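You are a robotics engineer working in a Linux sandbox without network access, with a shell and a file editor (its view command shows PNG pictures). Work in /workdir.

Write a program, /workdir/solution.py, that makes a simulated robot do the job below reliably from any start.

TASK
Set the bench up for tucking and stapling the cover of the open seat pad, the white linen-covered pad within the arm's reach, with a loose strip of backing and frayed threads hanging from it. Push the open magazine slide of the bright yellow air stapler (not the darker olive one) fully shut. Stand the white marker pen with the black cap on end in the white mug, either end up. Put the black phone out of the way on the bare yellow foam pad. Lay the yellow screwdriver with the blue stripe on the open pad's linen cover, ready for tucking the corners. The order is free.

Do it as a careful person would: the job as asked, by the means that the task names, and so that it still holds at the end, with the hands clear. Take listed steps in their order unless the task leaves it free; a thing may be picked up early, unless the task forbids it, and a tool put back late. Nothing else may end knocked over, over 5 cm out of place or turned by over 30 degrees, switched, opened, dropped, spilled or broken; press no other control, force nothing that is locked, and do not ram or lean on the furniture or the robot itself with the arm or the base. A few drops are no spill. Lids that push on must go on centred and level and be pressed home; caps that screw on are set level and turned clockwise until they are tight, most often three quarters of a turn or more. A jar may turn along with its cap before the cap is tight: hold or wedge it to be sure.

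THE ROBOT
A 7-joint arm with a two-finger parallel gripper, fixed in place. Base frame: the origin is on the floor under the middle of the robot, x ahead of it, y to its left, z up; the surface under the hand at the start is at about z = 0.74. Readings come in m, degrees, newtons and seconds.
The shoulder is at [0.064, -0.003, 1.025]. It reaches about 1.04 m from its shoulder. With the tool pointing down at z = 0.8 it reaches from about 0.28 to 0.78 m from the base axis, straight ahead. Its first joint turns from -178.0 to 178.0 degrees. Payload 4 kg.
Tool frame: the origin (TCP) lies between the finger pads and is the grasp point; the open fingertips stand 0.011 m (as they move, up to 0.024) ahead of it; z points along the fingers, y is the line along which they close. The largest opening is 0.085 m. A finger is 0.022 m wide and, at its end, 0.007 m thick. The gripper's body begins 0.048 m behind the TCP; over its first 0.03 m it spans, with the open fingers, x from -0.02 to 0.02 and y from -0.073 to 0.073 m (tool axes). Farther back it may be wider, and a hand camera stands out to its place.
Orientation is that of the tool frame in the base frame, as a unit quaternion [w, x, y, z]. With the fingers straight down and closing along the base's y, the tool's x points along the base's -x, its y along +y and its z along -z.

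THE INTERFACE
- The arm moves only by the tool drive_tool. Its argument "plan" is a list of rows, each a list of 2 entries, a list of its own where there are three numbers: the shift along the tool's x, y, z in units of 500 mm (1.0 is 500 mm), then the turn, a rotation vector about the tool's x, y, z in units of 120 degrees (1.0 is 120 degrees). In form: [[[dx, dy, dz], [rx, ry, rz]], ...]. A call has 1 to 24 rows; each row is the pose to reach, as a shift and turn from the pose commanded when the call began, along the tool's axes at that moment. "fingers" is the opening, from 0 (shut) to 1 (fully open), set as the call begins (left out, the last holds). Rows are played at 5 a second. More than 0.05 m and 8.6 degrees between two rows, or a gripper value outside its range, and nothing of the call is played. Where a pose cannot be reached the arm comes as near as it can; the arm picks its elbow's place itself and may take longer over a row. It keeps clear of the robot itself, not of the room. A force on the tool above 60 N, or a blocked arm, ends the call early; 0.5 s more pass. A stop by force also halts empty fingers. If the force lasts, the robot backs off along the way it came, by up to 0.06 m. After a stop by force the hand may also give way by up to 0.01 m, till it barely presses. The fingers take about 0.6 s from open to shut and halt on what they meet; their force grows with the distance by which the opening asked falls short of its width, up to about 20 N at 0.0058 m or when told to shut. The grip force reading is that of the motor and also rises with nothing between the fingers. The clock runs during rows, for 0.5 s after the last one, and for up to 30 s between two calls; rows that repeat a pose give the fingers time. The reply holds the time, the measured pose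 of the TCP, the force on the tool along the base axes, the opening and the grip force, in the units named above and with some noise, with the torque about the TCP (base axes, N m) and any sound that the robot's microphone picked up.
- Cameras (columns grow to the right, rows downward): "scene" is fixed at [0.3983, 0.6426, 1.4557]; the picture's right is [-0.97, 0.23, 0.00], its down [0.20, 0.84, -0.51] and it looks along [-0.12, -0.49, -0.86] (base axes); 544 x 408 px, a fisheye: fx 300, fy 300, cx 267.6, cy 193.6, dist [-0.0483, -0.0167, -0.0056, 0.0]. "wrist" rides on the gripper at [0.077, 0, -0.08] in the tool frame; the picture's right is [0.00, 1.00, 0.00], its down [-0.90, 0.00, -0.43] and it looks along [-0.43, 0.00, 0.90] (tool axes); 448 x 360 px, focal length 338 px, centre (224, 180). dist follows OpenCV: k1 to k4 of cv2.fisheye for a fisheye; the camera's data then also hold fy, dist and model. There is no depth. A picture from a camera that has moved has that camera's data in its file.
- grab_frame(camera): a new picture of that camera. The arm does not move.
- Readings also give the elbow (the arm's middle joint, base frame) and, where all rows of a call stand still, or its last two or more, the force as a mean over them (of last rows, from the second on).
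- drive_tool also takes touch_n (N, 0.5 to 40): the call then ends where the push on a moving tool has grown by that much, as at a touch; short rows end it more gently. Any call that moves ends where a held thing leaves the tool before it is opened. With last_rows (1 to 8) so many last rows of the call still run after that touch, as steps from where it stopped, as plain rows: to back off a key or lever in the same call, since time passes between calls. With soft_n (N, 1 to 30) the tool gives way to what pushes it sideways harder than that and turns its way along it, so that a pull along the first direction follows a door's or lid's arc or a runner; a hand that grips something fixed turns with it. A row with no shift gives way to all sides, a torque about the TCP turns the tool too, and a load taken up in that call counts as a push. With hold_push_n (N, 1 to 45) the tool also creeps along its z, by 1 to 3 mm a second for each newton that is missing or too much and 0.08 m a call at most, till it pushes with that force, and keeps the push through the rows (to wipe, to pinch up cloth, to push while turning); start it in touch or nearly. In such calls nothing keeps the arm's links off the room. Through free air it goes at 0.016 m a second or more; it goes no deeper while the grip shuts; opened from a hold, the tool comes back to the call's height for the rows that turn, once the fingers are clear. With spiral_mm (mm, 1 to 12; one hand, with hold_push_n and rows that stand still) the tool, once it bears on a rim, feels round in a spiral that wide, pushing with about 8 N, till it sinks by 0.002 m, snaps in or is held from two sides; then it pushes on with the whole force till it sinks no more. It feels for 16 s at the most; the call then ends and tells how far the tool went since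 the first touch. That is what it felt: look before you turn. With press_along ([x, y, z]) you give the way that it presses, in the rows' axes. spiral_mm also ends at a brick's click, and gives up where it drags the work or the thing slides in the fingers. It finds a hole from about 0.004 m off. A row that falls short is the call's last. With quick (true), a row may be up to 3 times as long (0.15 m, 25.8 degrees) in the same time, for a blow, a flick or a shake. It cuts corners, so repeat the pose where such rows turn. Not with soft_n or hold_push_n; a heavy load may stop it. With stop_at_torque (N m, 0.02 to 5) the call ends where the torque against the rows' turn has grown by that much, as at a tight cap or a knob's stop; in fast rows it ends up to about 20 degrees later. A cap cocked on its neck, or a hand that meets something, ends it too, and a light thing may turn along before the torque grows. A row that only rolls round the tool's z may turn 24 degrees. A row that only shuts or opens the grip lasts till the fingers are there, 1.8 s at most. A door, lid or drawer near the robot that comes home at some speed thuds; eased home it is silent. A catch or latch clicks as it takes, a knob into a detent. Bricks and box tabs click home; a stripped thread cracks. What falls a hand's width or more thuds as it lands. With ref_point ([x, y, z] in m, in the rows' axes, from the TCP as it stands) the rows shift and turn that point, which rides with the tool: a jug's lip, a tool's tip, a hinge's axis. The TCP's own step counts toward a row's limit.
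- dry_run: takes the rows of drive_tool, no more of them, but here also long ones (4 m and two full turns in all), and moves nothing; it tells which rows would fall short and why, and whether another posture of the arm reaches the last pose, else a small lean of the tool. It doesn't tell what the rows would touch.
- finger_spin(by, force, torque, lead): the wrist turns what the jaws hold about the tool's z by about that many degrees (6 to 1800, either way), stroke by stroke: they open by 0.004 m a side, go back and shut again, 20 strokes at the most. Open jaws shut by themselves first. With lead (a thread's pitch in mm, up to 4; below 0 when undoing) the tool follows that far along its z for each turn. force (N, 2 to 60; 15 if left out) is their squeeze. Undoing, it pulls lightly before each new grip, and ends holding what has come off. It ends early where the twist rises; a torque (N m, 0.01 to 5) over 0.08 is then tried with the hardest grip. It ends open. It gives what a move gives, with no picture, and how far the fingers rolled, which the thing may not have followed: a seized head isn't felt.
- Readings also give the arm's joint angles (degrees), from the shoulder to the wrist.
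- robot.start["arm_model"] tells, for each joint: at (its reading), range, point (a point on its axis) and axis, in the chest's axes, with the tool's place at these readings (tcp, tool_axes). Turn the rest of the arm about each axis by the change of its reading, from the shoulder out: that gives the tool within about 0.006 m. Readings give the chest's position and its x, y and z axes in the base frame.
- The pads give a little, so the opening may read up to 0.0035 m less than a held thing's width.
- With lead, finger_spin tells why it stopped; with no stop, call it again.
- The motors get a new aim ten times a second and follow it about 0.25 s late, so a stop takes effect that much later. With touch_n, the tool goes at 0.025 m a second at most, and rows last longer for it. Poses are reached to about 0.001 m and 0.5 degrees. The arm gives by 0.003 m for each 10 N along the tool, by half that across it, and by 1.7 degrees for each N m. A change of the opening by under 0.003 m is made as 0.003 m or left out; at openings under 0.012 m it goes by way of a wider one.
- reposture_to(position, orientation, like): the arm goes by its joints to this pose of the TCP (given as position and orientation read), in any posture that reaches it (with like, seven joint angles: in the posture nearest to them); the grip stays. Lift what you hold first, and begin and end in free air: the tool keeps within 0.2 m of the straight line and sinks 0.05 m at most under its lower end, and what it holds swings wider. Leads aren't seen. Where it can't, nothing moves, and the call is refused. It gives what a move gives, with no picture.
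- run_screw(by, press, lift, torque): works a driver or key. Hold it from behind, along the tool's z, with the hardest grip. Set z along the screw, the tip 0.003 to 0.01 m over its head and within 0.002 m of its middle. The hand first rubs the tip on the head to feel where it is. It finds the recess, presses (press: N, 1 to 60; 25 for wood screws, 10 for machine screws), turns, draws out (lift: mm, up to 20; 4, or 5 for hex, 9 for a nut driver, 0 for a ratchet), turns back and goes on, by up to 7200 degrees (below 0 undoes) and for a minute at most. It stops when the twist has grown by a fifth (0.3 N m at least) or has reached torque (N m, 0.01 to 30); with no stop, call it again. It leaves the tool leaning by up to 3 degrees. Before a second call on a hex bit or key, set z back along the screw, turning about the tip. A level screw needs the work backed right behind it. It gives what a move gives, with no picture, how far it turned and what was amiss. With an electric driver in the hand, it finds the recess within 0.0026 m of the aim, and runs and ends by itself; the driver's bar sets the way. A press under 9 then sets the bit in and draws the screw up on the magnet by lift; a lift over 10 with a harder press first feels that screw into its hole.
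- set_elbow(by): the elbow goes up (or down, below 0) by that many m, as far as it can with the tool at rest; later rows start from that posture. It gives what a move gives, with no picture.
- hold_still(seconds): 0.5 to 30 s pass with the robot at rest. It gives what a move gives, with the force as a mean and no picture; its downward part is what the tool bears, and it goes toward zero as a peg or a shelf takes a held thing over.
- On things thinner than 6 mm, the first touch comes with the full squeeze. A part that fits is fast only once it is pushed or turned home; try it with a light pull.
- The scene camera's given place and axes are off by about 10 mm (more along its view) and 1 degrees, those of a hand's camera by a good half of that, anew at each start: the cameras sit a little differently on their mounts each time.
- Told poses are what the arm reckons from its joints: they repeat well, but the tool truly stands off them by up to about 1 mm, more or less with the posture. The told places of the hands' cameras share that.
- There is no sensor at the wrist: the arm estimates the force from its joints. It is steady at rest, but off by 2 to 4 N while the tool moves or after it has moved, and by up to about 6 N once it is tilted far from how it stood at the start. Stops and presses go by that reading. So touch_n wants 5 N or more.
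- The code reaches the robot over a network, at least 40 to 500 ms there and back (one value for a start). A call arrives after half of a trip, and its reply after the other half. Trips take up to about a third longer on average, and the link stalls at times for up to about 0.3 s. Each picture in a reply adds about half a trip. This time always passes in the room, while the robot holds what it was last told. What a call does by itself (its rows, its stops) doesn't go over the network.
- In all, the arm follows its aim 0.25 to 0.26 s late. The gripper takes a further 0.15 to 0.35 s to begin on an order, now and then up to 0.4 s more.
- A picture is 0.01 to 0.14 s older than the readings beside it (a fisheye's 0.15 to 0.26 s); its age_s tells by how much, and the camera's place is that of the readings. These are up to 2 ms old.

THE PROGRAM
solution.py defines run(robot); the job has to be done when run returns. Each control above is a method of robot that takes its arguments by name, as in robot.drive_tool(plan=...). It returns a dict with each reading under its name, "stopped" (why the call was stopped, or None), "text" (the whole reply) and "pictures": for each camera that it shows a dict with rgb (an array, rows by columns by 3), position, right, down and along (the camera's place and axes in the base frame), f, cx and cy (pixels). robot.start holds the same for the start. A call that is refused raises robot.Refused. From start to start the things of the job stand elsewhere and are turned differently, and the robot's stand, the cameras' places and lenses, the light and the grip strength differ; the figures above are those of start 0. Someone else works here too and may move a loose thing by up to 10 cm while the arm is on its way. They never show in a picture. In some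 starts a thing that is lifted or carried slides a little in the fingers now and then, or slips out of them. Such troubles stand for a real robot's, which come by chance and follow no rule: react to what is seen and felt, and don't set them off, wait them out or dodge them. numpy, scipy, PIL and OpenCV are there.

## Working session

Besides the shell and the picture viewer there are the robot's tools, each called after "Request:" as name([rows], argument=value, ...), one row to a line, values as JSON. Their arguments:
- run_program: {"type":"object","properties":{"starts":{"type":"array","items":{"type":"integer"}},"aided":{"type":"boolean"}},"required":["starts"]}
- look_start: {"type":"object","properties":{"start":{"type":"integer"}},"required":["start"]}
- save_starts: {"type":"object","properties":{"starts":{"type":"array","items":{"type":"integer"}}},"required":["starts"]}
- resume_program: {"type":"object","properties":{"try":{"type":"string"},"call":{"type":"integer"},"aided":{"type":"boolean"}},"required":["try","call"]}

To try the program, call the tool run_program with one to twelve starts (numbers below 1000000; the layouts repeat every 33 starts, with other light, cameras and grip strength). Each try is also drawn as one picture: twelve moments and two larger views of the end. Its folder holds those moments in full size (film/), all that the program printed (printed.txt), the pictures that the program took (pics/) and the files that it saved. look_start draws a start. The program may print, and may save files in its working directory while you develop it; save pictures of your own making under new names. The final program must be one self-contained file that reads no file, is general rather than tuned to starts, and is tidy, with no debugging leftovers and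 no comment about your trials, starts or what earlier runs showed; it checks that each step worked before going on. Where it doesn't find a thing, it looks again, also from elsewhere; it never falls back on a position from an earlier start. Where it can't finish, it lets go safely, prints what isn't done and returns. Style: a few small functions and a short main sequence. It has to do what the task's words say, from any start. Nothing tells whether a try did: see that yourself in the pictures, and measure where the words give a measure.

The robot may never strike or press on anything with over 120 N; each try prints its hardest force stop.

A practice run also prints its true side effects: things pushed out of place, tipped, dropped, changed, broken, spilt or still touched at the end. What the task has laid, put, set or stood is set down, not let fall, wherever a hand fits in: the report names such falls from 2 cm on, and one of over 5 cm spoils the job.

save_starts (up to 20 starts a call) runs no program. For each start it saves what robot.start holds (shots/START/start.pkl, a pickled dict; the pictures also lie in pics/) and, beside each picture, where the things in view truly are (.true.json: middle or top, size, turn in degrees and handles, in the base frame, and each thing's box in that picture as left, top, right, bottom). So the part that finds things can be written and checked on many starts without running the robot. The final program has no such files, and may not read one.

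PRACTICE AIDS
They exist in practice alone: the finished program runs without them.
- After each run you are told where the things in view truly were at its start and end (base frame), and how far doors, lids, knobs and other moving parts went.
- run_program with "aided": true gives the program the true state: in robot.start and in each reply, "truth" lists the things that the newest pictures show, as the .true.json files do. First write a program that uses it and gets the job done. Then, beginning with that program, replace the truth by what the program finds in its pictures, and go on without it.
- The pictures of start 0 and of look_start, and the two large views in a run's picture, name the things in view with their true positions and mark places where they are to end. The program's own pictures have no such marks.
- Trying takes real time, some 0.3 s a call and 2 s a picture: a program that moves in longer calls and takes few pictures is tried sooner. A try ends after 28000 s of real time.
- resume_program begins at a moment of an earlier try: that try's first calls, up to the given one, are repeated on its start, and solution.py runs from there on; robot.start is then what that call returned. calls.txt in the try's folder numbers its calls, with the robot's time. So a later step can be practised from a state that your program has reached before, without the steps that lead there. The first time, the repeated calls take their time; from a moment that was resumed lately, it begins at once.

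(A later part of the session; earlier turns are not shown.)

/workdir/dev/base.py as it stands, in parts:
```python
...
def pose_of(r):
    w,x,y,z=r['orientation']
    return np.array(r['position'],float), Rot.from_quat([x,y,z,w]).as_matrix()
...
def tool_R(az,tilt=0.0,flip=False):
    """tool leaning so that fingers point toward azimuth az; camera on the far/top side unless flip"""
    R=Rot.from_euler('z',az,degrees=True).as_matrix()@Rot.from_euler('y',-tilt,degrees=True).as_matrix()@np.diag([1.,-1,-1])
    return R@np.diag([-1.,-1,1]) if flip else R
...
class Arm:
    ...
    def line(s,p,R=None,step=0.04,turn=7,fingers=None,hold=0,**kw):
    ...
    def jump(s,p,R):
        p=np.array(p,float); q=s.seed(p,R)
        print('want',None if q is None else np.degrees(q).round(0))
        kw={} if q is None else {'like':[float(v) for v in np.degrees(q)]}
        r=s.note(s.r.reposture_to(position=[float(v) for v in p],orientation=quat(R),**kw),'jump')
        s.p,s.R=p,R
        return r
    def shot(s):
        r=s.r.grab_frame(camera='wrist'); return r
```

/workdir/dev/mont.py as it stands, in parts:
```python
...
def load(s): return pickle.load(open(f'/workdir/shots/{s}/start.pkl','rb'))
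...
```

View /workdir/runs/004_start1/film.png

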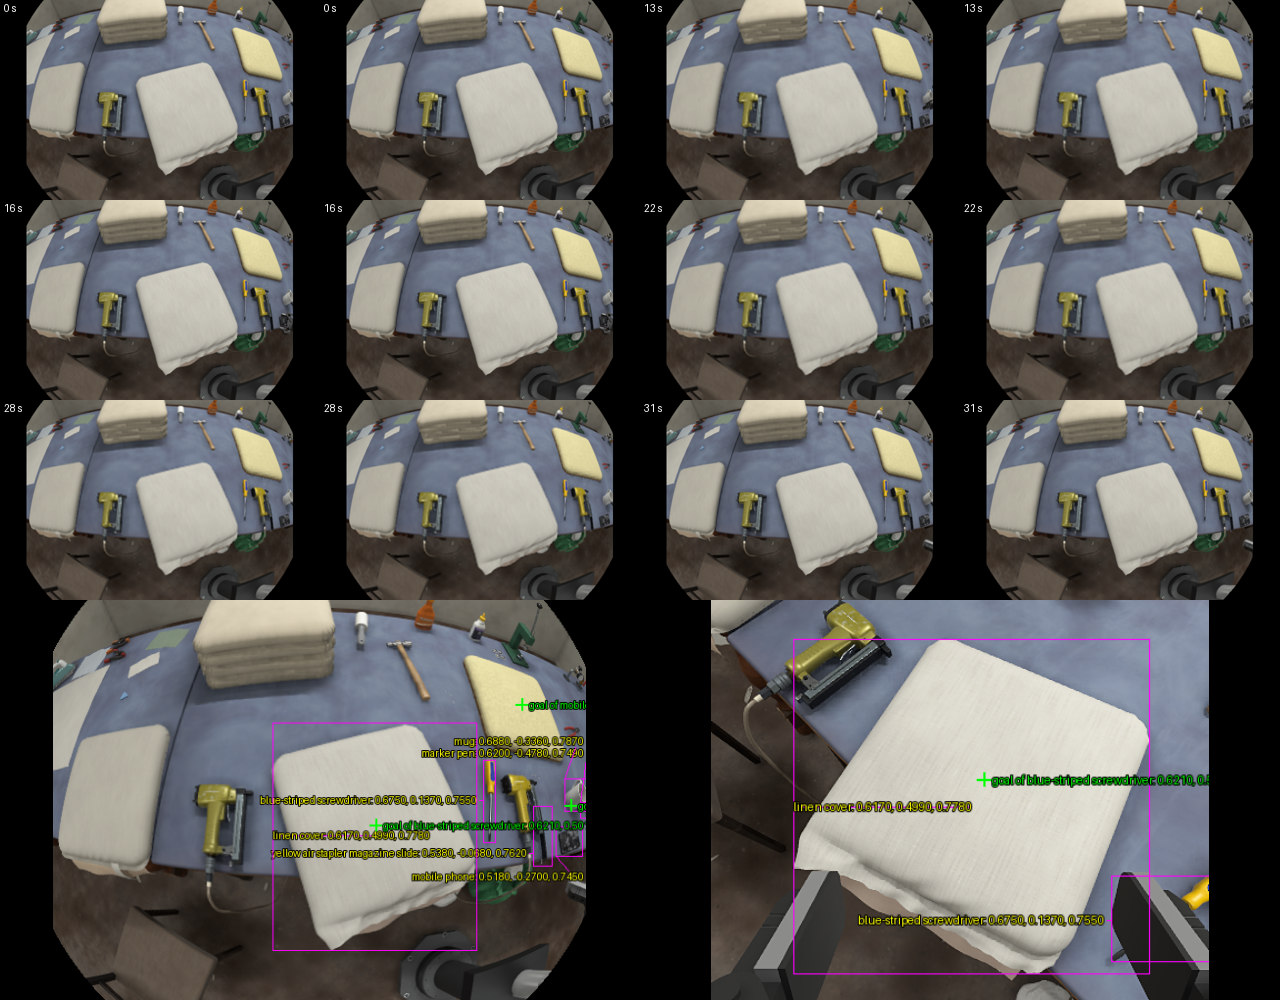

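```bash
cd /workdir; cat > dev/sheet.py <<'E'
import sys,glob,cv2,numpy as np,os
def sheet(files,out,cols=4,scale=1.0):
    ims=[]
    for f in files:
        im=cv2.imread(f); im=cv2.resize(im,(int(448*scale),int(360*scale)),interpolation=cv2.INTER_CUBIC if scale>1 else cv2.INTER_AREA)
        cv2.putText(im,os.path.basename(f)[:-4],(3,14),0,0.45,(0,0,255),1); ims.append(im)
    while len(ims)%cols: ims.append(np.zeros_like(ims[0]))
    cv2.imwrite(out,np.vstack([np.hstack(ims[i:i+cols]) for i in range(0,len(ims),cols)]))
if __name__=='__main__':
    sheet(sys.argv[4:],sys.argv[1],int(sys.argv[2]),float(sys.argv[3]))
E
python3 dev/sheet.py viz/a.png 3 1.2 runs/004_start1/pics/0{02,04,09,11,14,16,19,21,24}_wrist.png
```

```text
(no output)
```

View /workdir/viz/a.png

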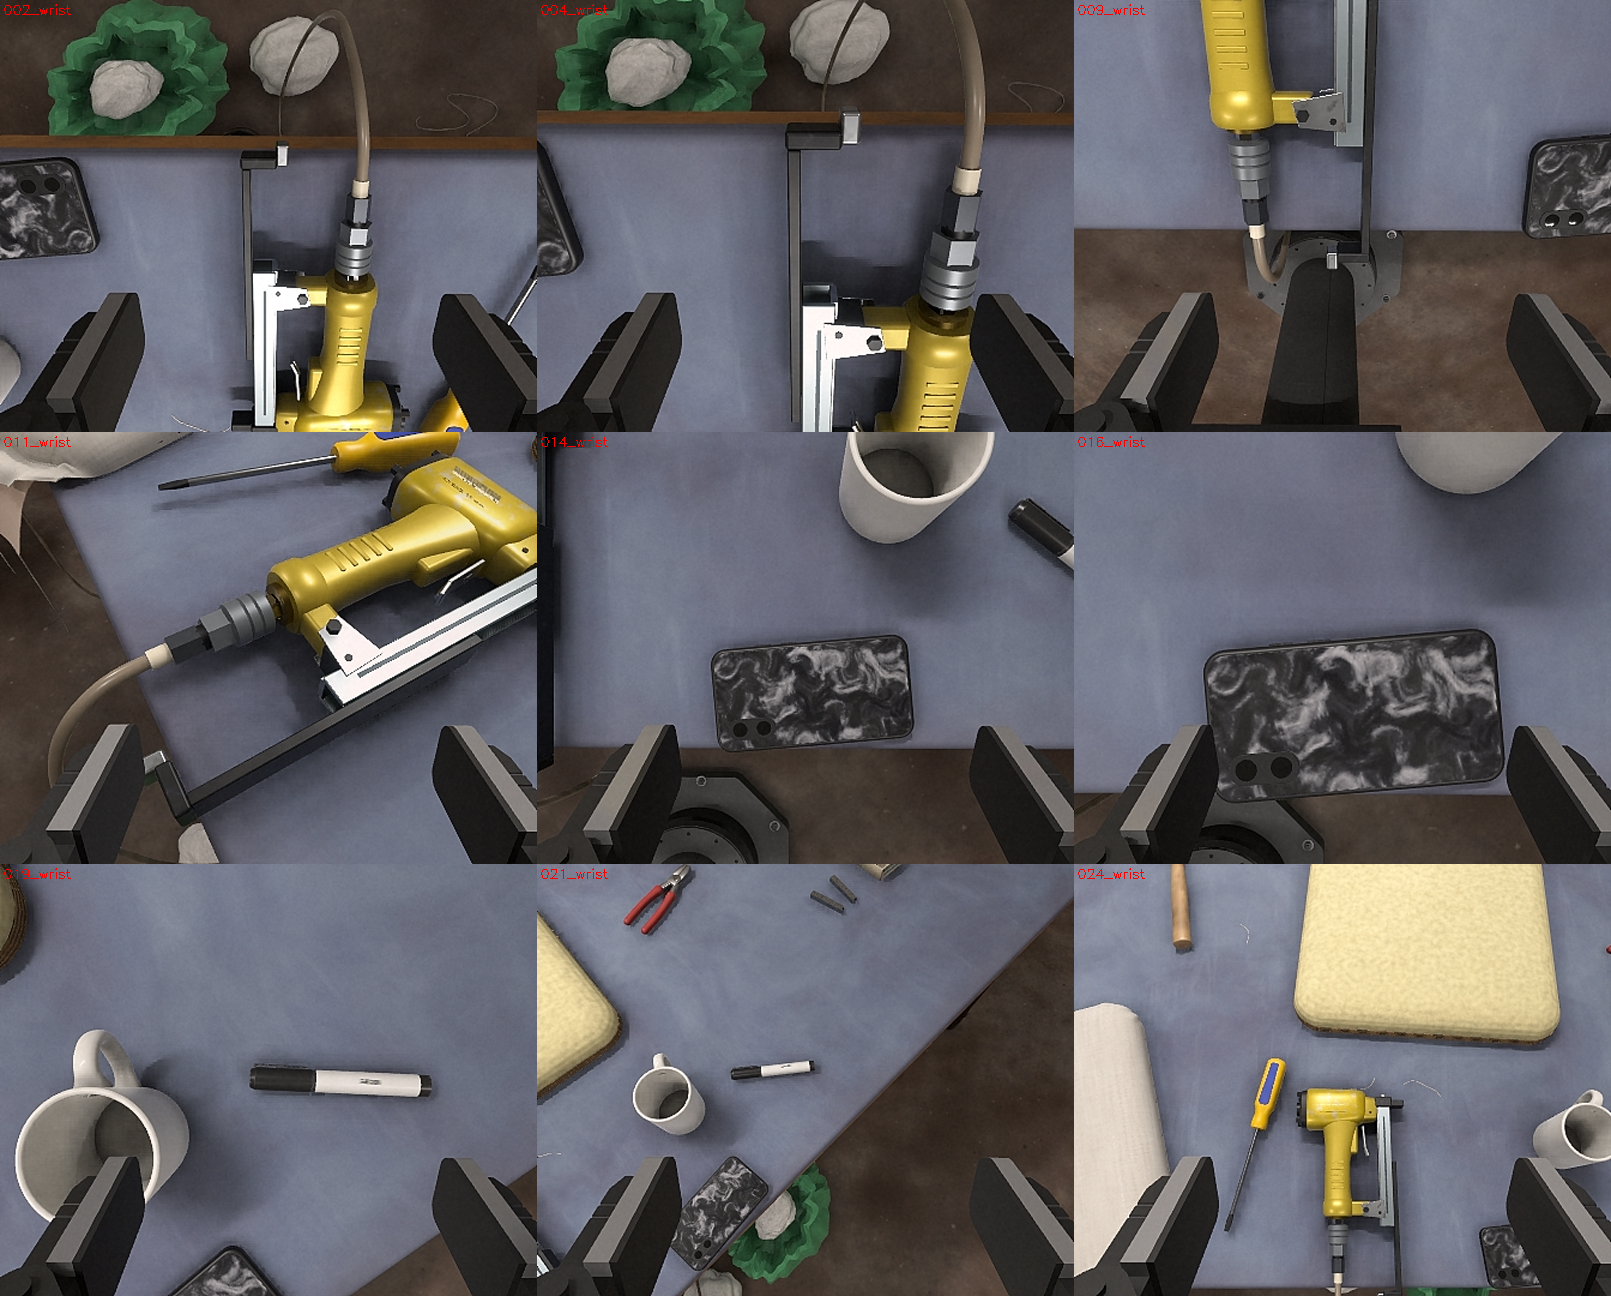

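```bash
cd /workdir; cat dev/base.py > solution.py; cat >> solution.py <<'E'
def T(r): return {t['name']:t for t in r['truth']}
def run(robot):
    a=Arm(robot)
    t=T(robot.start); h=np.array(t['yellow air stapler magazine slide']['handles'][0]); print(h)
    a.jump([h[0]-0.04,h[1],0.95],tool_R(0,10))
    a.line([h[0]-0.04,h[1],0.90],fingers=0,hold=3); a.shot()
    a.line([h[0]-0.04,h[1]-0.003,0.776]); a.shot()
    print(robot.hold_still(seconds=1)['contact_force'])
    for k in range(14):
        r=a.line(a.p+[0.01,0,0],hold=2,touch_n=30)
        print([l for l in r['text'].split('\n') if 'sound' in l or 'heard' in l or 'click' in l], [k for k in r if k not in robot.start])
        t=T(a.shot()); print('   ',t.get('yellow air stapler magazine slide',{}).get('now'),t.get('yellow air stapler',{}).get('centre'),t.get('yellow air stapler',{}).get('yaw'),t.get('yellow air stapler hose coupler',{}).get('centre'))
    a.line(a.p-[0.03,0,0]); a.line(a.p+[0.08,0,0.2],tool_R(0,25)); a.shot()
E
```

```text
(no output)
```

Request:
run_program(starts=[1], aided=true)

```text
start 1: the program ran to its end; ended at 36 s after 37 calls; force stops 0; side effects: none; picture: runs/005_start1/film.png
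truly, at the start (base frame, m): yellow air stapler magazine slide middle [0.538, -0.068, 0.762], slid to 0.08 (shut 0.0, open 0.11); mobile phone middle [0.518, -0.27, 0.745], turned 5.0 degrees; foam of the bare seat pad top [1.08, -0.15, 0.796], turned -94.0 degrees; marker pen middle [0.62, -0.478, 0.749], turned 53.0 degrees; mug middle [0.688, -0.336, 0.787], turned -28.0 degrees; blue-striped screwdriver middle [0.675, 0.137, 0.755], turned 167.0 degrees; linen cover middle [0.617, 0.499, 0.778], its own corners [[0.29, 0.614, 0.743], [0.478, 0.223, 0.751], [0.898, 0.367, 0.742], [0.767, 0.77, 0.742]], 83% lying open; yellow air stapler hose coupler middle [0.519, 0.01, 0.762], turned -90.0 degrees; yellow air stapler trigger middle [0.673, -0.03, 0.762], turned to -0.0 degrees (shut 0.0, open 14.0); yellow air stapler middle [0.645, -0.008, 0.762], turned -90.0 degrees
truly, at the end (base frame, m): yellow air stapler magazine slide middle [0.651, -0.06, 0.762], slid to 0.0 (shut 0.0, open 0.11); mobile phone middle [0.518, -0.27, 0.745], turned 5.0 degrees; foam of the bare seat pad top [1.08, -0.15, 0.796], turned -94.0 degrees; marker pen middle [0.62, -0.478, 0.749], turned 53.0 degrees; mug middle [0.688, -0.336, 0.787], turned -28.0 degrees; blue-striped screwdriver middle [0.675, 0.137, 0.755], turned 167.0 degrees; linen cover middle [0.617, 0.499, 0.778], its own corners [[0.29, 0.614, 0.743], [0.478, 0.223, 0.751], [0.898, 0.367, 0.742], [0.767, 0.77, 0.742]], 83% lying open; yellow air stapler hose coupler middle [0.545, 0.007, 0.762], turned -84.0 degrees; yellow air stapler trigger middle [0.702, -0.015, 0.762], turned to -0.0 degrees (shut 0.0, open 14.0); yellow air stapler middle [0.672, 0.002, 0.762], turned -84.0 degrees; loose thread middle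 [0.767, -0.126, 0.741]
truly, parts that move: yellow air stapler magazine slide slides from 0 (shut) to 110 (open) mm: 80 at the start, 0 to 80 on the way, 0 at the end; yellow air stapler trigger turns from 0 (shut) to 14 (open) degrees: -0 at the start, -0 to -0 on the way, -0 at the end
6 [0.645, -0.008, 0.762] -90.0 [0.519, 0.01, 0.762]
line t=21.8 [0.4859, -0.0629, 0.7763] F [0.7, -2.2, 0.3] w 0.0 26.0 [-12.0, 35.9, -3.0, 119.2, 0.0, 15.2, 9.7] None []
[] ['mean force', "joints allow a turn about the tool's z of"]
    0.0427 [0.645, -0.008, 0.762] -90.0 [0.519, 0.01, 0.762]
line t=23.3 [0.4954, -0.0631, 0.7762] F [-0.9, 0.5, 1.8] w 0.0 26.0 [-11.7, 36.5, -2.9, 117.4, 0.0, 16.4, 9.5] None []
[] ['mean force', "joints allow a turn about the tool's z of"]
    0.0331 [0.645, -0.008, 0.762] -90.0 [0.519, 0.01, 0.762]
line t=24.8 [0.5057, -0.063, 0.7763] F [0.4, -1.2, 2.4] w 0.0 28.9 [-11.3, 37.2, -2.7, 115.6, -0.1, 17.5, 9.3] None []
[] ['mean force', "joints allow a turn about the tool's z of"]
    0.0228 [0.645, -0.008, 0.762] -90.0 [0.519, 0.01, 0.762]
line t=26.2 [0.5154, -0.0631, 0.7765] F [1.3, -0.7, 3.0] w 0.0 25.7 [-11.0, 37.8, -2.6, 113.7, -0.1, 18.8, 9.1] None []
[] ['mean force', "joints allow a turn about the tool's z of"]
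    0.0131 [0.645, -0.008, 0.762] -90.0 [0.519, 0.01, 0.762]
line t=27.7 [0.5256, -0.0629, 0.7764] F [0.9, -1.0, 2.6] w 0.0 28.6 [-9.6, 38.5, -1.0, 111.8, -2.9, 20.0, 11.5] None []
['heard: click'] ['mean force', "joints allow a turn about the tool's z of", 'heard']
    0.0 [0.645, -0.009, 0.762] -90.0 [0.519, 0.01, 0.762]
line t=29.2 [0.5304, -0.064, 0.7763] F [-7.0, -1.2, 6.0] w 0.0 26.3 [-9.5, 39.0, -0.8, 110.2, -2.8, 21.7, 11.3] None []
[] ['mean force', "joints allow a turn about the tool's z of"]
    -0.0 [0.646, -0.008, 0.762] -89.0 [0.52, 0.009, 0.762]
line t=30.6 [0.5437, -0.0633, 0.7761] F [-2.9, -3.5, 2.7] w 0.0 28.6 [-9.0, 39.9, -0.7, 108.0, -2.9, 22.6, 11.0] None []
[] ['mean force', "joints allow a turn about the tool's z of"]
    -0.0 [0.657, -0.003, 0.762] -87.0 [0.531, 0.009, 0.762]
line t=32.1 [0.5525, -0.0643, 0.7762] F [-4.0, -5.2, 4.0] w 0.0 29.2 [-8.8, 40.6, -0.5, 106.2, -2.8, 23.8, 10.8] None []
[] ['mean force', "joints allow a turn about the tool's z of"]
    -0.0 [0.663, -0.001, 0.762] -85.0 [0.537, 0.007, 0.762]
line t=33.5 [0.5626, -0.064, 0.7759] F [-5.8, -3.2, 2.3] w 0.0 29.3 [-8.5, 41.4, -0.3, 104.1, -2.8, 25.1, 10.6] None []
[] ['mean force', "joints allow a turn about the tool's z of"]
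    -0.0 [0.672, 0.002, 0.762] -84.0 [0.545, 0.007, 0.762]
line t=34.4 [0.5358, -0.0627, 0.7765] F [2.1, -1.0, 2.2] w 0.0 28.9 [-9.4, 39.1, -0.9, 110.0, -2.9, 21.0, 11.2] None []
line t=36.2 [0.615, -0.0631, 0.9764] F [0.2, -3.3, 2.2] w 0.0 28.8 [-10.5, 22.1, -2.7, 97.9, -4.0, 35.5, 10.9] None []
```

```bash
cd /workdir; cut -c1-160 runs/005_start1/printed.txt | head -24; ls runs/005_start1/pics | grep png | tr '\n' ' '; f=($(ls runs/005_start1/pics/*wrist.png)); python3 dev/sheet.py viz/a.png 3 1.0 ${f[1]} ${f[2]} ${f[6]} ${f[12]} ${f[13]} ${f[17]}
```

```text
[ 0.466 -0.06   0.762]
want [-14.   9.  -3. 117.  -2.  44.  12.]
jump t=8.0 [0.426, -0.0604, 0.9497] F [0.3, 0.2, -0.1] w 0.0851 0.0 [-16.3, 9.1, -5.8, 117.2, -1.4, 44.0, 11.5] None []
line t=10.0 [0.4252, -0.06, 0.9] F [-0.7, -0.8, 3.2] w 0.0 28.9 [-15.9, 14.2, -5.6, 122.4, -0.9, 33.8, 11.2] None []
line t=11.5 [0.4256, -0.0629, 0.7757] F [1.2, -1.3, 2.5] w 0.0 29.0 [-14.7, 32.5, -4.0, 130.1, 0.4, 8.0, 11.1] None []
[1.0, -1.2, 2.4]
line t=14.5 [0.4356, -0.0627, 0.7764] F [-1.4, -0.8, 1.6] w 0.0 28.3 [-14.2, 32.9, -3.8, 128.4, 0.3, 9.2, 10.8] None []
[] ['mean force', "joints allow a turn about the tool's z of"]
    0.08 [0.645, -0.008, 0.762] -90.0 [0.519, 0.01, 0.762]
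line t=16.0 [0.4463, -0.0625, 0.7766] F [0.1, -0.5, 1.3] w 0.0 28.9 [-13.6, 33.4, -3.6, 126.5, 0.2, 10.4, 10.5] None []
[] ['mean force', "joints allow a turn about the tool's z of"]
    0.0799 [0.645, -0.008, 0.762] -90.0 [0.519, 0.01, 0.762]
line t=17.4 [0.4561, -0.0632, 0.7765] F [0.0, -0.8, 0.8] w 0.0 25.5 [-13.3, 34.0, -3.4, 124.7, 0.2, 11.7, 10.3] None []
[] ['mean force', "joints allow a turn about the tool's z of"]
    0.0726 [0.645, -0.008, 0.762] -90.0 [0.519, 0.01, 0.762]
line t=18.9 [0.4656, -0.0631, 0.776] F [-0.3, -2.0, 0.4] w 0.0 26.3 [-12.9, 34.6, -3.3, 123.0, 0.1, 12.8, 10.1] None []
[] ['mean force', "joints allow a turn about the tool's z of"]
    0.0632 [0.645, -0.008, 0.762] -90.0 [0.519, 0.01, 0.762]
line t=20.4 [0.476, -0.0631, 0.7763] F [-1.7, -1.8, 0.5] w 0.0 25.8 [-12.4, 35.2, -3.1, 121.1, 0.0, 14.0, 9.9] None []
[] ['mean force', "joints allow a turn about the tool's z of"]
    0.0526 [0.645, -0.008, 0.762] -90.0 [0.519, 0.01, 0.762]
line t=21.8 [0.4859, -0.0629, 0.7763] F [0.7, -2.2, 0.3] w 0.0 26.0 [-12.0, 35.9, -3.0, 119.2, 0.0, 15.2, 9.7] None []
[] ['mean force', "joints allow a turn about the tool's z of"]
    0.0427 [0.645, -0.008, 0.762] -90.0 [0.519, 0.01, 0.762]
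000_scene.png 000_wrist.png 004_wrist.png 006_wrist.png 010_wrist.png 012_wrist.png 014_wrist.png 017_wrist.png 019_wrist.png 021_wrist.png 023_wrist.png 026_wrist.png 028_wrist.png 030_wrist.png 032_wrist.png 035_wrist.png 037_wrist.png 039_wrist.png 043_wrist.png 
```

View /workdir/viz/a.png

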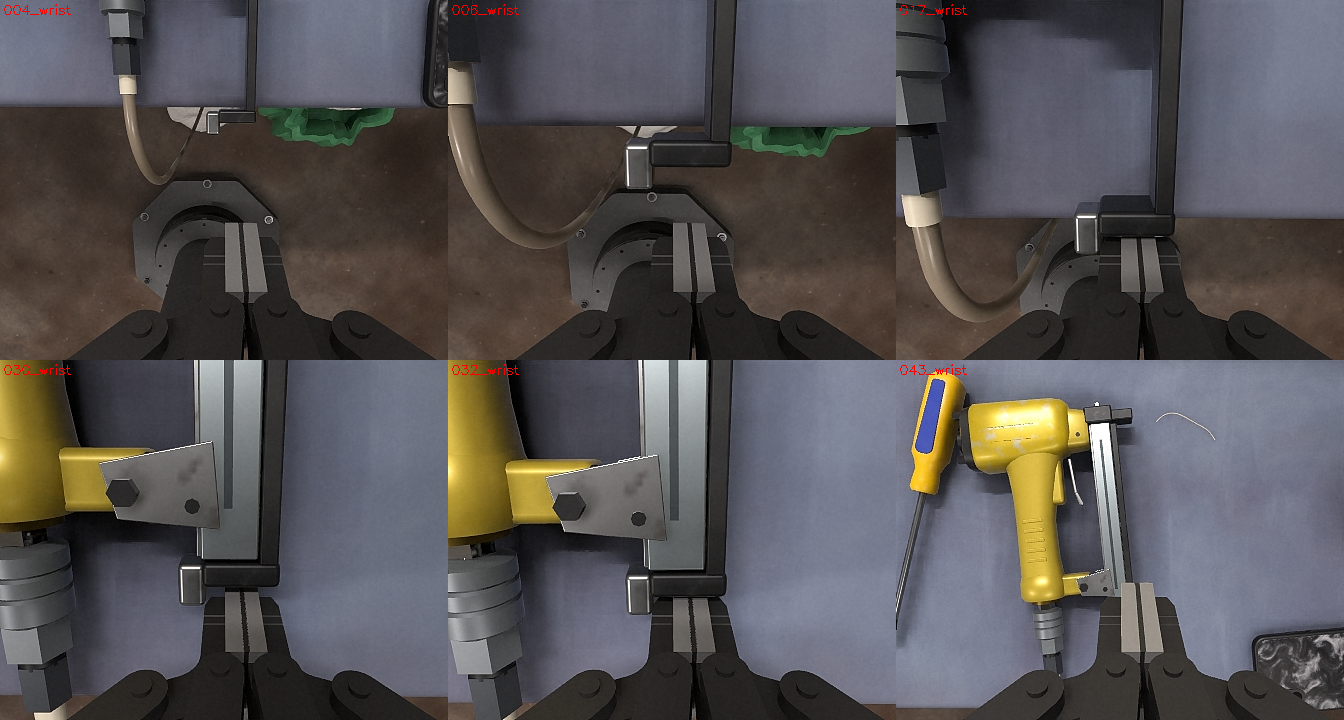

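```bash
cd /workdir; python3 - <<'E'
import sys; sys.path.insert(0,'dev')
from base import *
for s in range(0,33,2):
    d=pickle.load(open(f'shots/{s}/start.pkl','rb')); p,R=pose_of(d); c=d['pictures']['wrist']
    print(s,(R.T@(c['position']-p)).round(4),(R.T@c['along']).round(3),c['f'],c['cx'],c['cy'],c['rgb'].shape,list(c)[7:],d['chest position'],d['pictures']['scene']['position'].round(2))
E
cat dev/base.py > solution.py; cat >> solution.py <<'E'
def run(robot):
    a=Arm(robot)
    c=robot.start['pictures']['scene']; print(c['position'],c['along'])
    p=np.array(c['position'])+0.42*np.array(c['along'])
    print(p)
    az=np.degrees(np.arctan2(c['along'][1],c['along'][0]))
    out=[]
    for k in (0,90,180,-90):
        try:
            r=a.jump([p[0],p[1],1.02],tool_R(az+k,0))
            out.append((pose_of(r),robot.grab_frame(camera='scene')['pictures']['scene']))
        except robot.Refused as e: print(e)
    pickle.dump(out,open('hand.pkl','wb'))
    q=np.array(c['position'])
    a.jump([0.55,-0.1,1.2],tool_R(np.degrees(np.arctan2(q[1]+0.1,q[0]-0.55)),115)); a.shot()
E
```

```text
0 [ 0.0767  0.     -0.0797] [-0.43   0.001  0.903] 337.6 224.0 180.0 (360, 448, 3) ['age_s', 'rgb'] [-0.0002, -0.0, 1.0248] [0.4  0.64 1.46]
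2 [ 0.0771  0.0003 -0.0797] [-0.431  0.     0.902] 337.6 224.0 180.0 (360, 448, 3) ['age_s', 'rgb'] [0.0, -0.0001, 1.0248] [0.06 0.65 1.46]
4 [ 0.0767  0.0002 -0.0798] [-0.43  -0.     0.903] 337.6 224.0 180.0 (360, 448, 3) ['age_s', 'rgb'] [-0.0001, 0.0002, 1.0247] [ 0.06 -0.5   1.3 ]
6 [ 0.0768  0.0002 -0.0798] [-0.429 -0.     0.903] 337.6 224.0 180.0 (360, 448, 3) ['age_s', 'rgb'] [-0.0001, -0.0, 1.0248] [ 0.05 -0.64  1.3 ]
8 [ 0.0768  0.0001 -0.0797] [-0.431 -0.001  0.903] 337.6 224.0 180.0 (360, 448, 3) ['age_s', 'rgb'] [-0.0001, 0.0, 1.0248] [ 0.4  -0.5   1.45]
10 [ 0.0768  0.0002 -0.0797] [-0.432 -0.001  0.902] 337.6 224.0 180.0 (360, 448, 3) ['age_s', 'rgb'] [-0.0003, 0.0, 1.0248] [ 0.41 -0.49  1.3 ]
12 [ 0.0775 -0.0001 -0.0795] [-0.432  0.001  0.902] 337.6 224.0 180.0 (360, 448, 3) ['age_s', 'rgb'] [0.0, 0.0001, 1.0249] [ 0.22 -0.5   1.45]
14 [ 0.0771  0.0003 -0.0794] [-0.43   0.002  0.903] 337.6 224.0 180.0 (360, 448, 3) ['age_s', 'rgb'] [0.0, 0.0001, 1.0245] [0.4  0.64 1.46]
16 [ 0.0768 -0.0003 -0.0795] [-0.429 -0.     0.903] 337.6 224.0 180.0 (360, 448, 3) ['age_s', 'rgb'] [0.0, 0.0, 1.0248] [ 0.05 -0.64  1.46]
18 [ 0.0769  0.0002 -0.0798] [-0.43   0.001  0.903] 337.6 224.0 180.0 (360, 448, 3) ['age_s', 'rgb'] [0.0, -0.0, 1.0249] [0.39 0.5  1.46]
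20 [ 0.0769  0.0004 -0.0798] [-0.431 -0.     0.903] 337.6 224.0 180.0 (360, 448, 3) ['age_s', 'rgb'] [0.0, -0.0001, 1.0247] [ 0.23 -0.49  1.31]
22 [ 0.0775  0.0001 -0.0797] [-0.43  -0.     0.903] 337.6 224.0 180.0 (360, 448, 3) ['age_s', 'rgb'] [0.0001, -0.0001, 1.025] [0.05 0.64 1.46]
24 [ 0.0768 -0.0004 -0.0796] [-0.43  -0.     0.903] 337.6 224.0 180.0 (360, 448, 3) ['age_s', 'rgb'] [0.0001, -0.0001, 1.0249] [0.22 0.64 1.46]
26 [ 0.077  -0.0001 -0.0797] [-0.43   0.001  0.903] 337.6 224.0 180.0 (360, 448, 3) ['age_s', 'rgb'] [0.0001, 0.0001, 1.0248] [0.41 0.49 1.3 ]
28 [ 0.0771  0.0003 -0.0797] [-0.429  0.002  0.903] 337.6 224.0 180.0 (360, 448, 3) ['age_s', 'rgb'] [0.0, 0.0, 1.0247] [0.4  0.64 1.31]
30 [ 0.0768 -0.0003 -0.0796] [-0.431 -0.001  0.902] 337.6 224.0 180.0 (360, 448, 3) ['age_s', 'rgb'] [-0.0001, -0.0, 1.0247] [ 0.05 -0.64  1.46]
32 [ 0.0768  0.     -0.0797] [-0.43   0.001  0.903] 337.6 224.0 180.0 (360, 448, 3) ['age_s', 'rgb'] [-0.0, -0.0001, 1.0248] [0.4  0.64 1.46]
```

Request:
run_program(starts=[20])

```text
start 20: the program crashed; ended at 40 s after 9 calls; force stops 0; side effects: none; picture: runs/006_start20/film.png
truly, at the start (base frame, m): yellow air stapler magazine slide middle [0.464, 0.155, 0.762], slid to 0.08 (shut 0.0, open 0.11); mobile phone middle [0.583, 0.029, 0.745], turned -24.0 degrees; foam of the bare seat pad top [0.905, 0.481, 0.796], turned -49.0 degrees; marker pen middle [0.689, -0.074, 0.749], turned -13.0 degrees; mug middle [0.926, -0.046, 0.787], turned 40.0 degrees; blue-striped screwdriver middle [0.331, 0.331, 0.755], turned -136.0 degrees; linen cover middle [0.119, 0.612, 0.778], its own corners [[-0.194, 0.463, 0.743], [0.216, 0.319, 0.751], [0.41, 0.718, 0.742], [0.033, 0.91, 0.742]],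 83% lying open; yellow air stapler hose coupler middle [0.395, 0.198, 0.762], turned -45.0 degrees
truly, at the end (base frame, m): yellow air stapler magazine slide middle [0.464, 0.155, 0.762], slid to 0.08 (shut 0.0, open 0.11); mobile phone middle [0.583, 0.029, 0.745], turned -24.0 degrees; marker pen middle [0.689, -0.074, 0.749], turned -13.0 degrees; mug middle [0.926, -0.046, 0.787], turned 40.0 degrees; blue-striped screwdriver middle [0.331, 0.331, 0.755], turned -136.0 degrees; linen cover middle [0.119, 0.612, 0.778], its own corners [[-0.194, 0.463, 0.743], [0.216, 0.319, 0.751], [0.41, 0.718, 0.742], [0.033, 0.91, 0.742]], 83% lying open
truly, parts that move: yellow air stapler magazine slide slides from 0 (shut) to 110 (open) mm: 80 at the start, 80 to 80 on the way, 80 at the end
[ 0.2292 -0.4882  1.3069] [ 0.6105  0.7839 -0.1127]
[ 0.48561  -0.158962  1.259566]
want [-14.  21.   9.  85.  -3.  74.  76.]
jump t=11.4 [0.4858, -0.1593, 1.0201] F [1.5, 0.5, -0.3] w 0.0852 0.0 [-14.3, 21.2, 9.3, 85.1, -3.6, 73.9, 75.9] None []
want [-28.  22. -11.  85.   4.  74. 159.]
jump t=17.2 [0.4859, -0.1583, 1.0197] F [0.7, -0.2, -0.9] w 0.0852 0.1 [-28.6, 22.0, -11.9, 84.5, 4.6, 74.1, 158.3] None []
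want [ -22.   21.   -2.   85.    1.   74. -108.]
jump t=32.2 [0.4854, -0.1594, 1.0198] F [-0.2, 0.4, -1.4] w 0.0852 0.1 [-22.6, 21.4, -2.7, 84.7, 1.0, 74.0, -108.0] None []
want [-18.  21.   4.  85.  -1.  74. -16.]
jump t=38.4 [0.4854, -0.159, 1.0199] F [-0.8, -1.1, -0.4] w 0.0852 0.0 [-18.6, 21.2, 2.8, 84.9, -0.9, 73.9, -16.3] None []
want None
Traceback (most recent call last):
  File "solution.py", line 87, in run
    a.jump([0.55,-0.1,1.2],tool_R(np.degrees(np.arctan2(q[1]+0.1,q[0]-0.55)),115)); a.shot()
    ~~~~~~^^^^^^^^^^^^^^^^^^^^^^^^^^^^^^^^^^^^^^^^^^^^^^^^^^^^^^^^^^^^^^^^^^^^^^^^
  File "solution.py", line 68, in jump
    r=s.note(s.r.reposture_to(position=[float(v) for v in p],orientation=quat(R),**kw),'jump')
             ~~~~~~~~~~~~~~~~^^^^^^^^^^^^^^^^^^^^^^^^^^^^^^^^^^^^^^^^^^^^^^^^^^^^^^^^^
Refused: it found no way there; nothing moved
```

```bash
cd /workdir; ls runs/006_start20; cat > dev/handviz.py <<'E'
import sys; sys.path.insert(0,'dev')
from base import *
out=pickle.load(open('runs/006_start20/hand.pkl','rb'))
def proj(c,P):
    M=np.array([c['right'],c['down'],c['along']]); X=(P-c['position'])@M.T
    r=np.hypot(X[:,0],X[:,1]); th=np.arctan2(r,X[:,2]); k=c['dist']
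    td=th*(1+k[0]*th**2+k[1]*th**4+k[2]*th**6)
    return np.c_[c['cx']+c['f']*td*X[:,0]/r,c['cy']+c['fy']*td*X[:,1]/r]
ims=[]
for (p,R),c in out:
    u=proj(c,np.array([p+R@[0,0,-0.1]]))[0]; x0,y0=int(u[0]-75),int(u[1]-85); S=3
    im=cv2.resize(c['rgb'][y0:y0+170,x0:x0+150,::-1],None,fx=S,fy=S,interpolation=cv2.INTER_CUBIC)
    im=(255*(im/255.)**0.55).astype(np.uint8)
    for z in np.arange(0,-0.26,-0.05):
      for t in np.arange(-0.1,0.101,0.05):
        for P,col in (([t,0,z],(0,0,255)),([0,t,z],(0,255,0))):
            q=(proj(c,np.array([p+R@P]))[0]-[x0,y0]+.5)*S; cv2.circle(im,(int(q[0]),int(q[1])),2,col,-1)
    q=(proj(c,np.array([p+R@[0.077,0,-0.08]]))[0]-[x0,y0]+.5)*S; cv2.circle(im,(int(q[0]),int(q[1])),4,(255,0,0),1)
    ims.append(im)
cv2.imwrite('viz/a.png',np.hstack(ims))
E
python3 dev/handviz.py
```

```text
calls.txt
film
film.png
hand.pkl
pics
printed.txt
solution.py
```

View /workdir/viz/a.png

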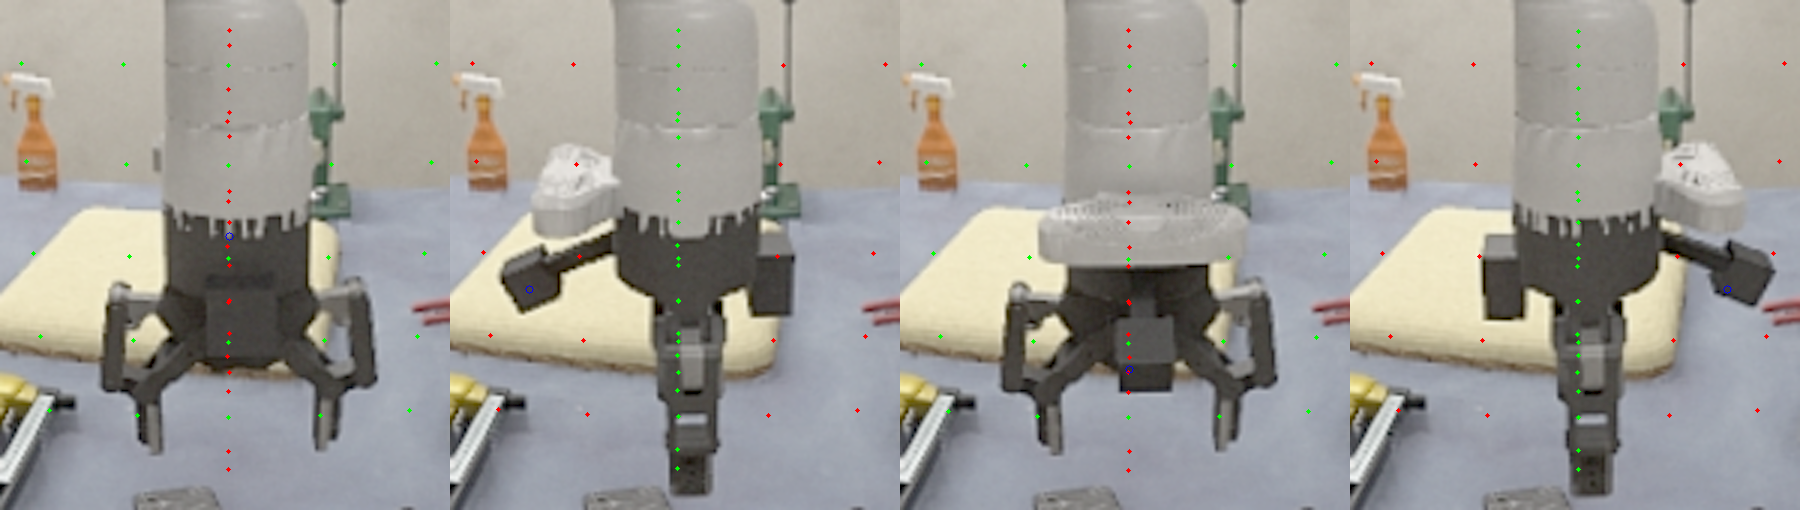

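```bash
cd /workdir; cat > dev/vis.py <<'E'
import numpy as np, cv2, json, glob, itertools
from scipy.optimize import least_squares
from scipy.spatial.transform import Rotation as Rot
class View:
    def __init__(s,pic,fix=np.zeros(6)):
        s.rgb=pic['rgb']; s.f=pic['f']; s.c=np.array([pic['cx'],pic['cy']])
        s.M0=np.array([pic['right'],pic['down'],pic['along']],float).T; s.p0=np.array(pic['position'],float); s.adjust(fix)
    def adjust(s,fix):
        s.p=s.p0+s.M0@fix[:3]; s.M=s.M0@Rot.from_rotvec(fix[3:]).as_matrix()
    def project(s,P):
        X=(P-s.p)@s.M
        return s.c+s.f*X[...,:2]/np.maximum(X[...,2:],1e-6)
    def rays(s,uv):
        d=np.concatenate([(uv-s.c)/s.f,np.ones(uv.shape[:-1]+(1,))],-1)@s.M.T
        return d/np.linalg.norm(d,axis=-1,keepdims=True)
    def on_plane(s,uv,z):
        d=s.rays(uv); return s.p+d*(z-s.p[2])/d[...,2:]
    def warp(s,im,centre,z,size,res,yaw=0):
        n=int(2*size/res)+1; g=(np.arange(n)-n//2)*res; X,Y=np.meshgrid(g,-g)
        c,sn=np.cos(yaw),np.sin(yaw)
        P=np.dstack([centre[0]+c*X-sn*Y,centre[1]+sn*X+c*Y,np.full_like(X,z)])
        uv=s.project(P).astype(np.float32)
        return cv2.remap(im,uv[...,0],uv[...,1],cv2.INTER_LINEAR),P
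def loadpic(f):
    d=json.load(open(f[:-4]+'.json')); d['rgb']=cv2.imread(f)[:,:,::-1].copy(); return d
def free_mask():
    m=np.full((360,448),255,np.uint8); m[232:,:150]=0; m[232:,330:]=0; m[:3]=0;m[-3:]=0;m[:,:3]=0;m[:,-3:]=0; return m
def feats(v,centre,size=0.3,res=0.001):
    g,P=v.warp(cv2.cvtColor(v.rgb,cv2.COLOR_RGB2GRAY),centre,0.75,size,res)
    m,_=v.warp(free_mask(),centre,0.75,size,res); m=cv2.erode(m,np.ones((11,11),np.uint8))
    k,d=cv2.SIFT_create(1500,contrastThreshold=0.006).detectAndCompute(g,m)
    if not k: return None
    ij=np.array([a.pt for a in k]); W=P[0,0]+ij[:,:1]*(P[0,1]-P[0,0])+ij[:,1:]*(P[1,0]-P[0,0])
    return W,v.project(W),d
def matches(V,centre):
    F=[feats(v,centre) for v in V]; out=[]
    for i,j in itertools.combinations(range(len(V)),2):
        if F[i] is None or F[j] is None or len(F[j][0])<2: continue
        ms=[a for a,b in cv2.BFMatcher().knnMatch(F[i][2],F[j][2],k=2) if a.distance<0.75*b.distance]
        ms=[a for a in ms if np.linalg.norm(F[i][0][a.queryIdx]-F[j][0][a.trainIdx])<0.05]
        if len(ms)>=5: out.append((i,j,F[i][1][[a.queryIdx for a in ms]],F[j][1][[a.trainIdx for a in ms]]))
    return out
def calibrate(V,M):
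    def res(x):
        for v in V: v.adjust(x)
        out=[]
        for i,j,a,b in M:
            ra,rb=V[i].rays(a),V[j].rays(b); t=V[j].p-V[i].p
            na,nb=np.cross(t,rb),np.cross(t,ra)
            out.append(V[i].f*np.sum(ra*na,1)/np.sqrt(np.sum(na**2+nb**2,1)))
        return np.r_[np.concatenate(out),x/np.array([.006]*3+[.012]*3)*0.3]
    x=np.zeros(6)
    for sc in (4,1.5,0.6): r=least_squares(res,x,loss='cauchy',f_scale=sc,x_scale=0.01); x=r.x
    e=res(x)[:-6]
    return x,e
E
python3 - <<'E'
import sys; sys.path.insert(0,'dev')
from vis import *
V=[View(loadpic(f)) for f in sorted(glob.glob('runs/004_start1/pics/*wrist.png'))]
M=matches(V,(0.58,-0.15)); print([(i,j,len(a)) for i,j,a,b in M])
x,e=calibrate(V,M); print(x[:3]*1000,np.degrees(x[3:]),len(e),np.percentile(abs(e),[25,50,75,90]))
np.save('viz/fix1.npy',x)
ims=[]
for k,z in ((0,0.762),(10,0.762),(3,0.762)):
    im,P=V[k].warp(V[k].rgb[:,:,::-1].copy(),(0.6,0.0),z,0.2,0.0007)
    for g in np.arange(-0.2,0.2,0.05):
        u=int(round(g/0.0007))+len(im)//2
        cv2.line(im,(u,0),(u,999),(0,255,0),1); cv2.putText(im,'%.2f'%(0.6+g),(u+2,12),0,0.4,(0,0,255))
        cv2.line(im,(0,u),(999,u),(0,255,0),1); cv2.putText(im,'%.2f'%(-g),(2,u-2),0,0.4,(0,0,255))
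    ims.append(im)
cv2.imwrite('viz/a.png',np.hstack(ims))
E
```

```text
[(0, 1, 150), (0, 2, 36), (0, 3, 31), (0, 4, 25), (0, 5, 71), (0, 6, 64), (0, 8, 6), (0, 9, 45), (1, 2, 61), (1, 3, 36), (1, 4, 23), (1, 5, 51), (1, 6, 35), (1, 9, 9), (2, 3, 15), (2, 4, 10), (3, 4, 8), (3, 5, 23), (3, 6, 22), (3, 9, 17), (4, 9, 6), (5, 6, 133), (5, 7, 7), (5, 8, 53), (6, 7, 9), (6, 8, 49), (7, 8, 13), (8, 9, 8)]
[-6.96004656  1.83329995 -1.29442251] [ 0.17011313  0.23710072 -0.2687976 ] 1016 [0.06567623 0.17061606 0.40057673 1.36354866]
```

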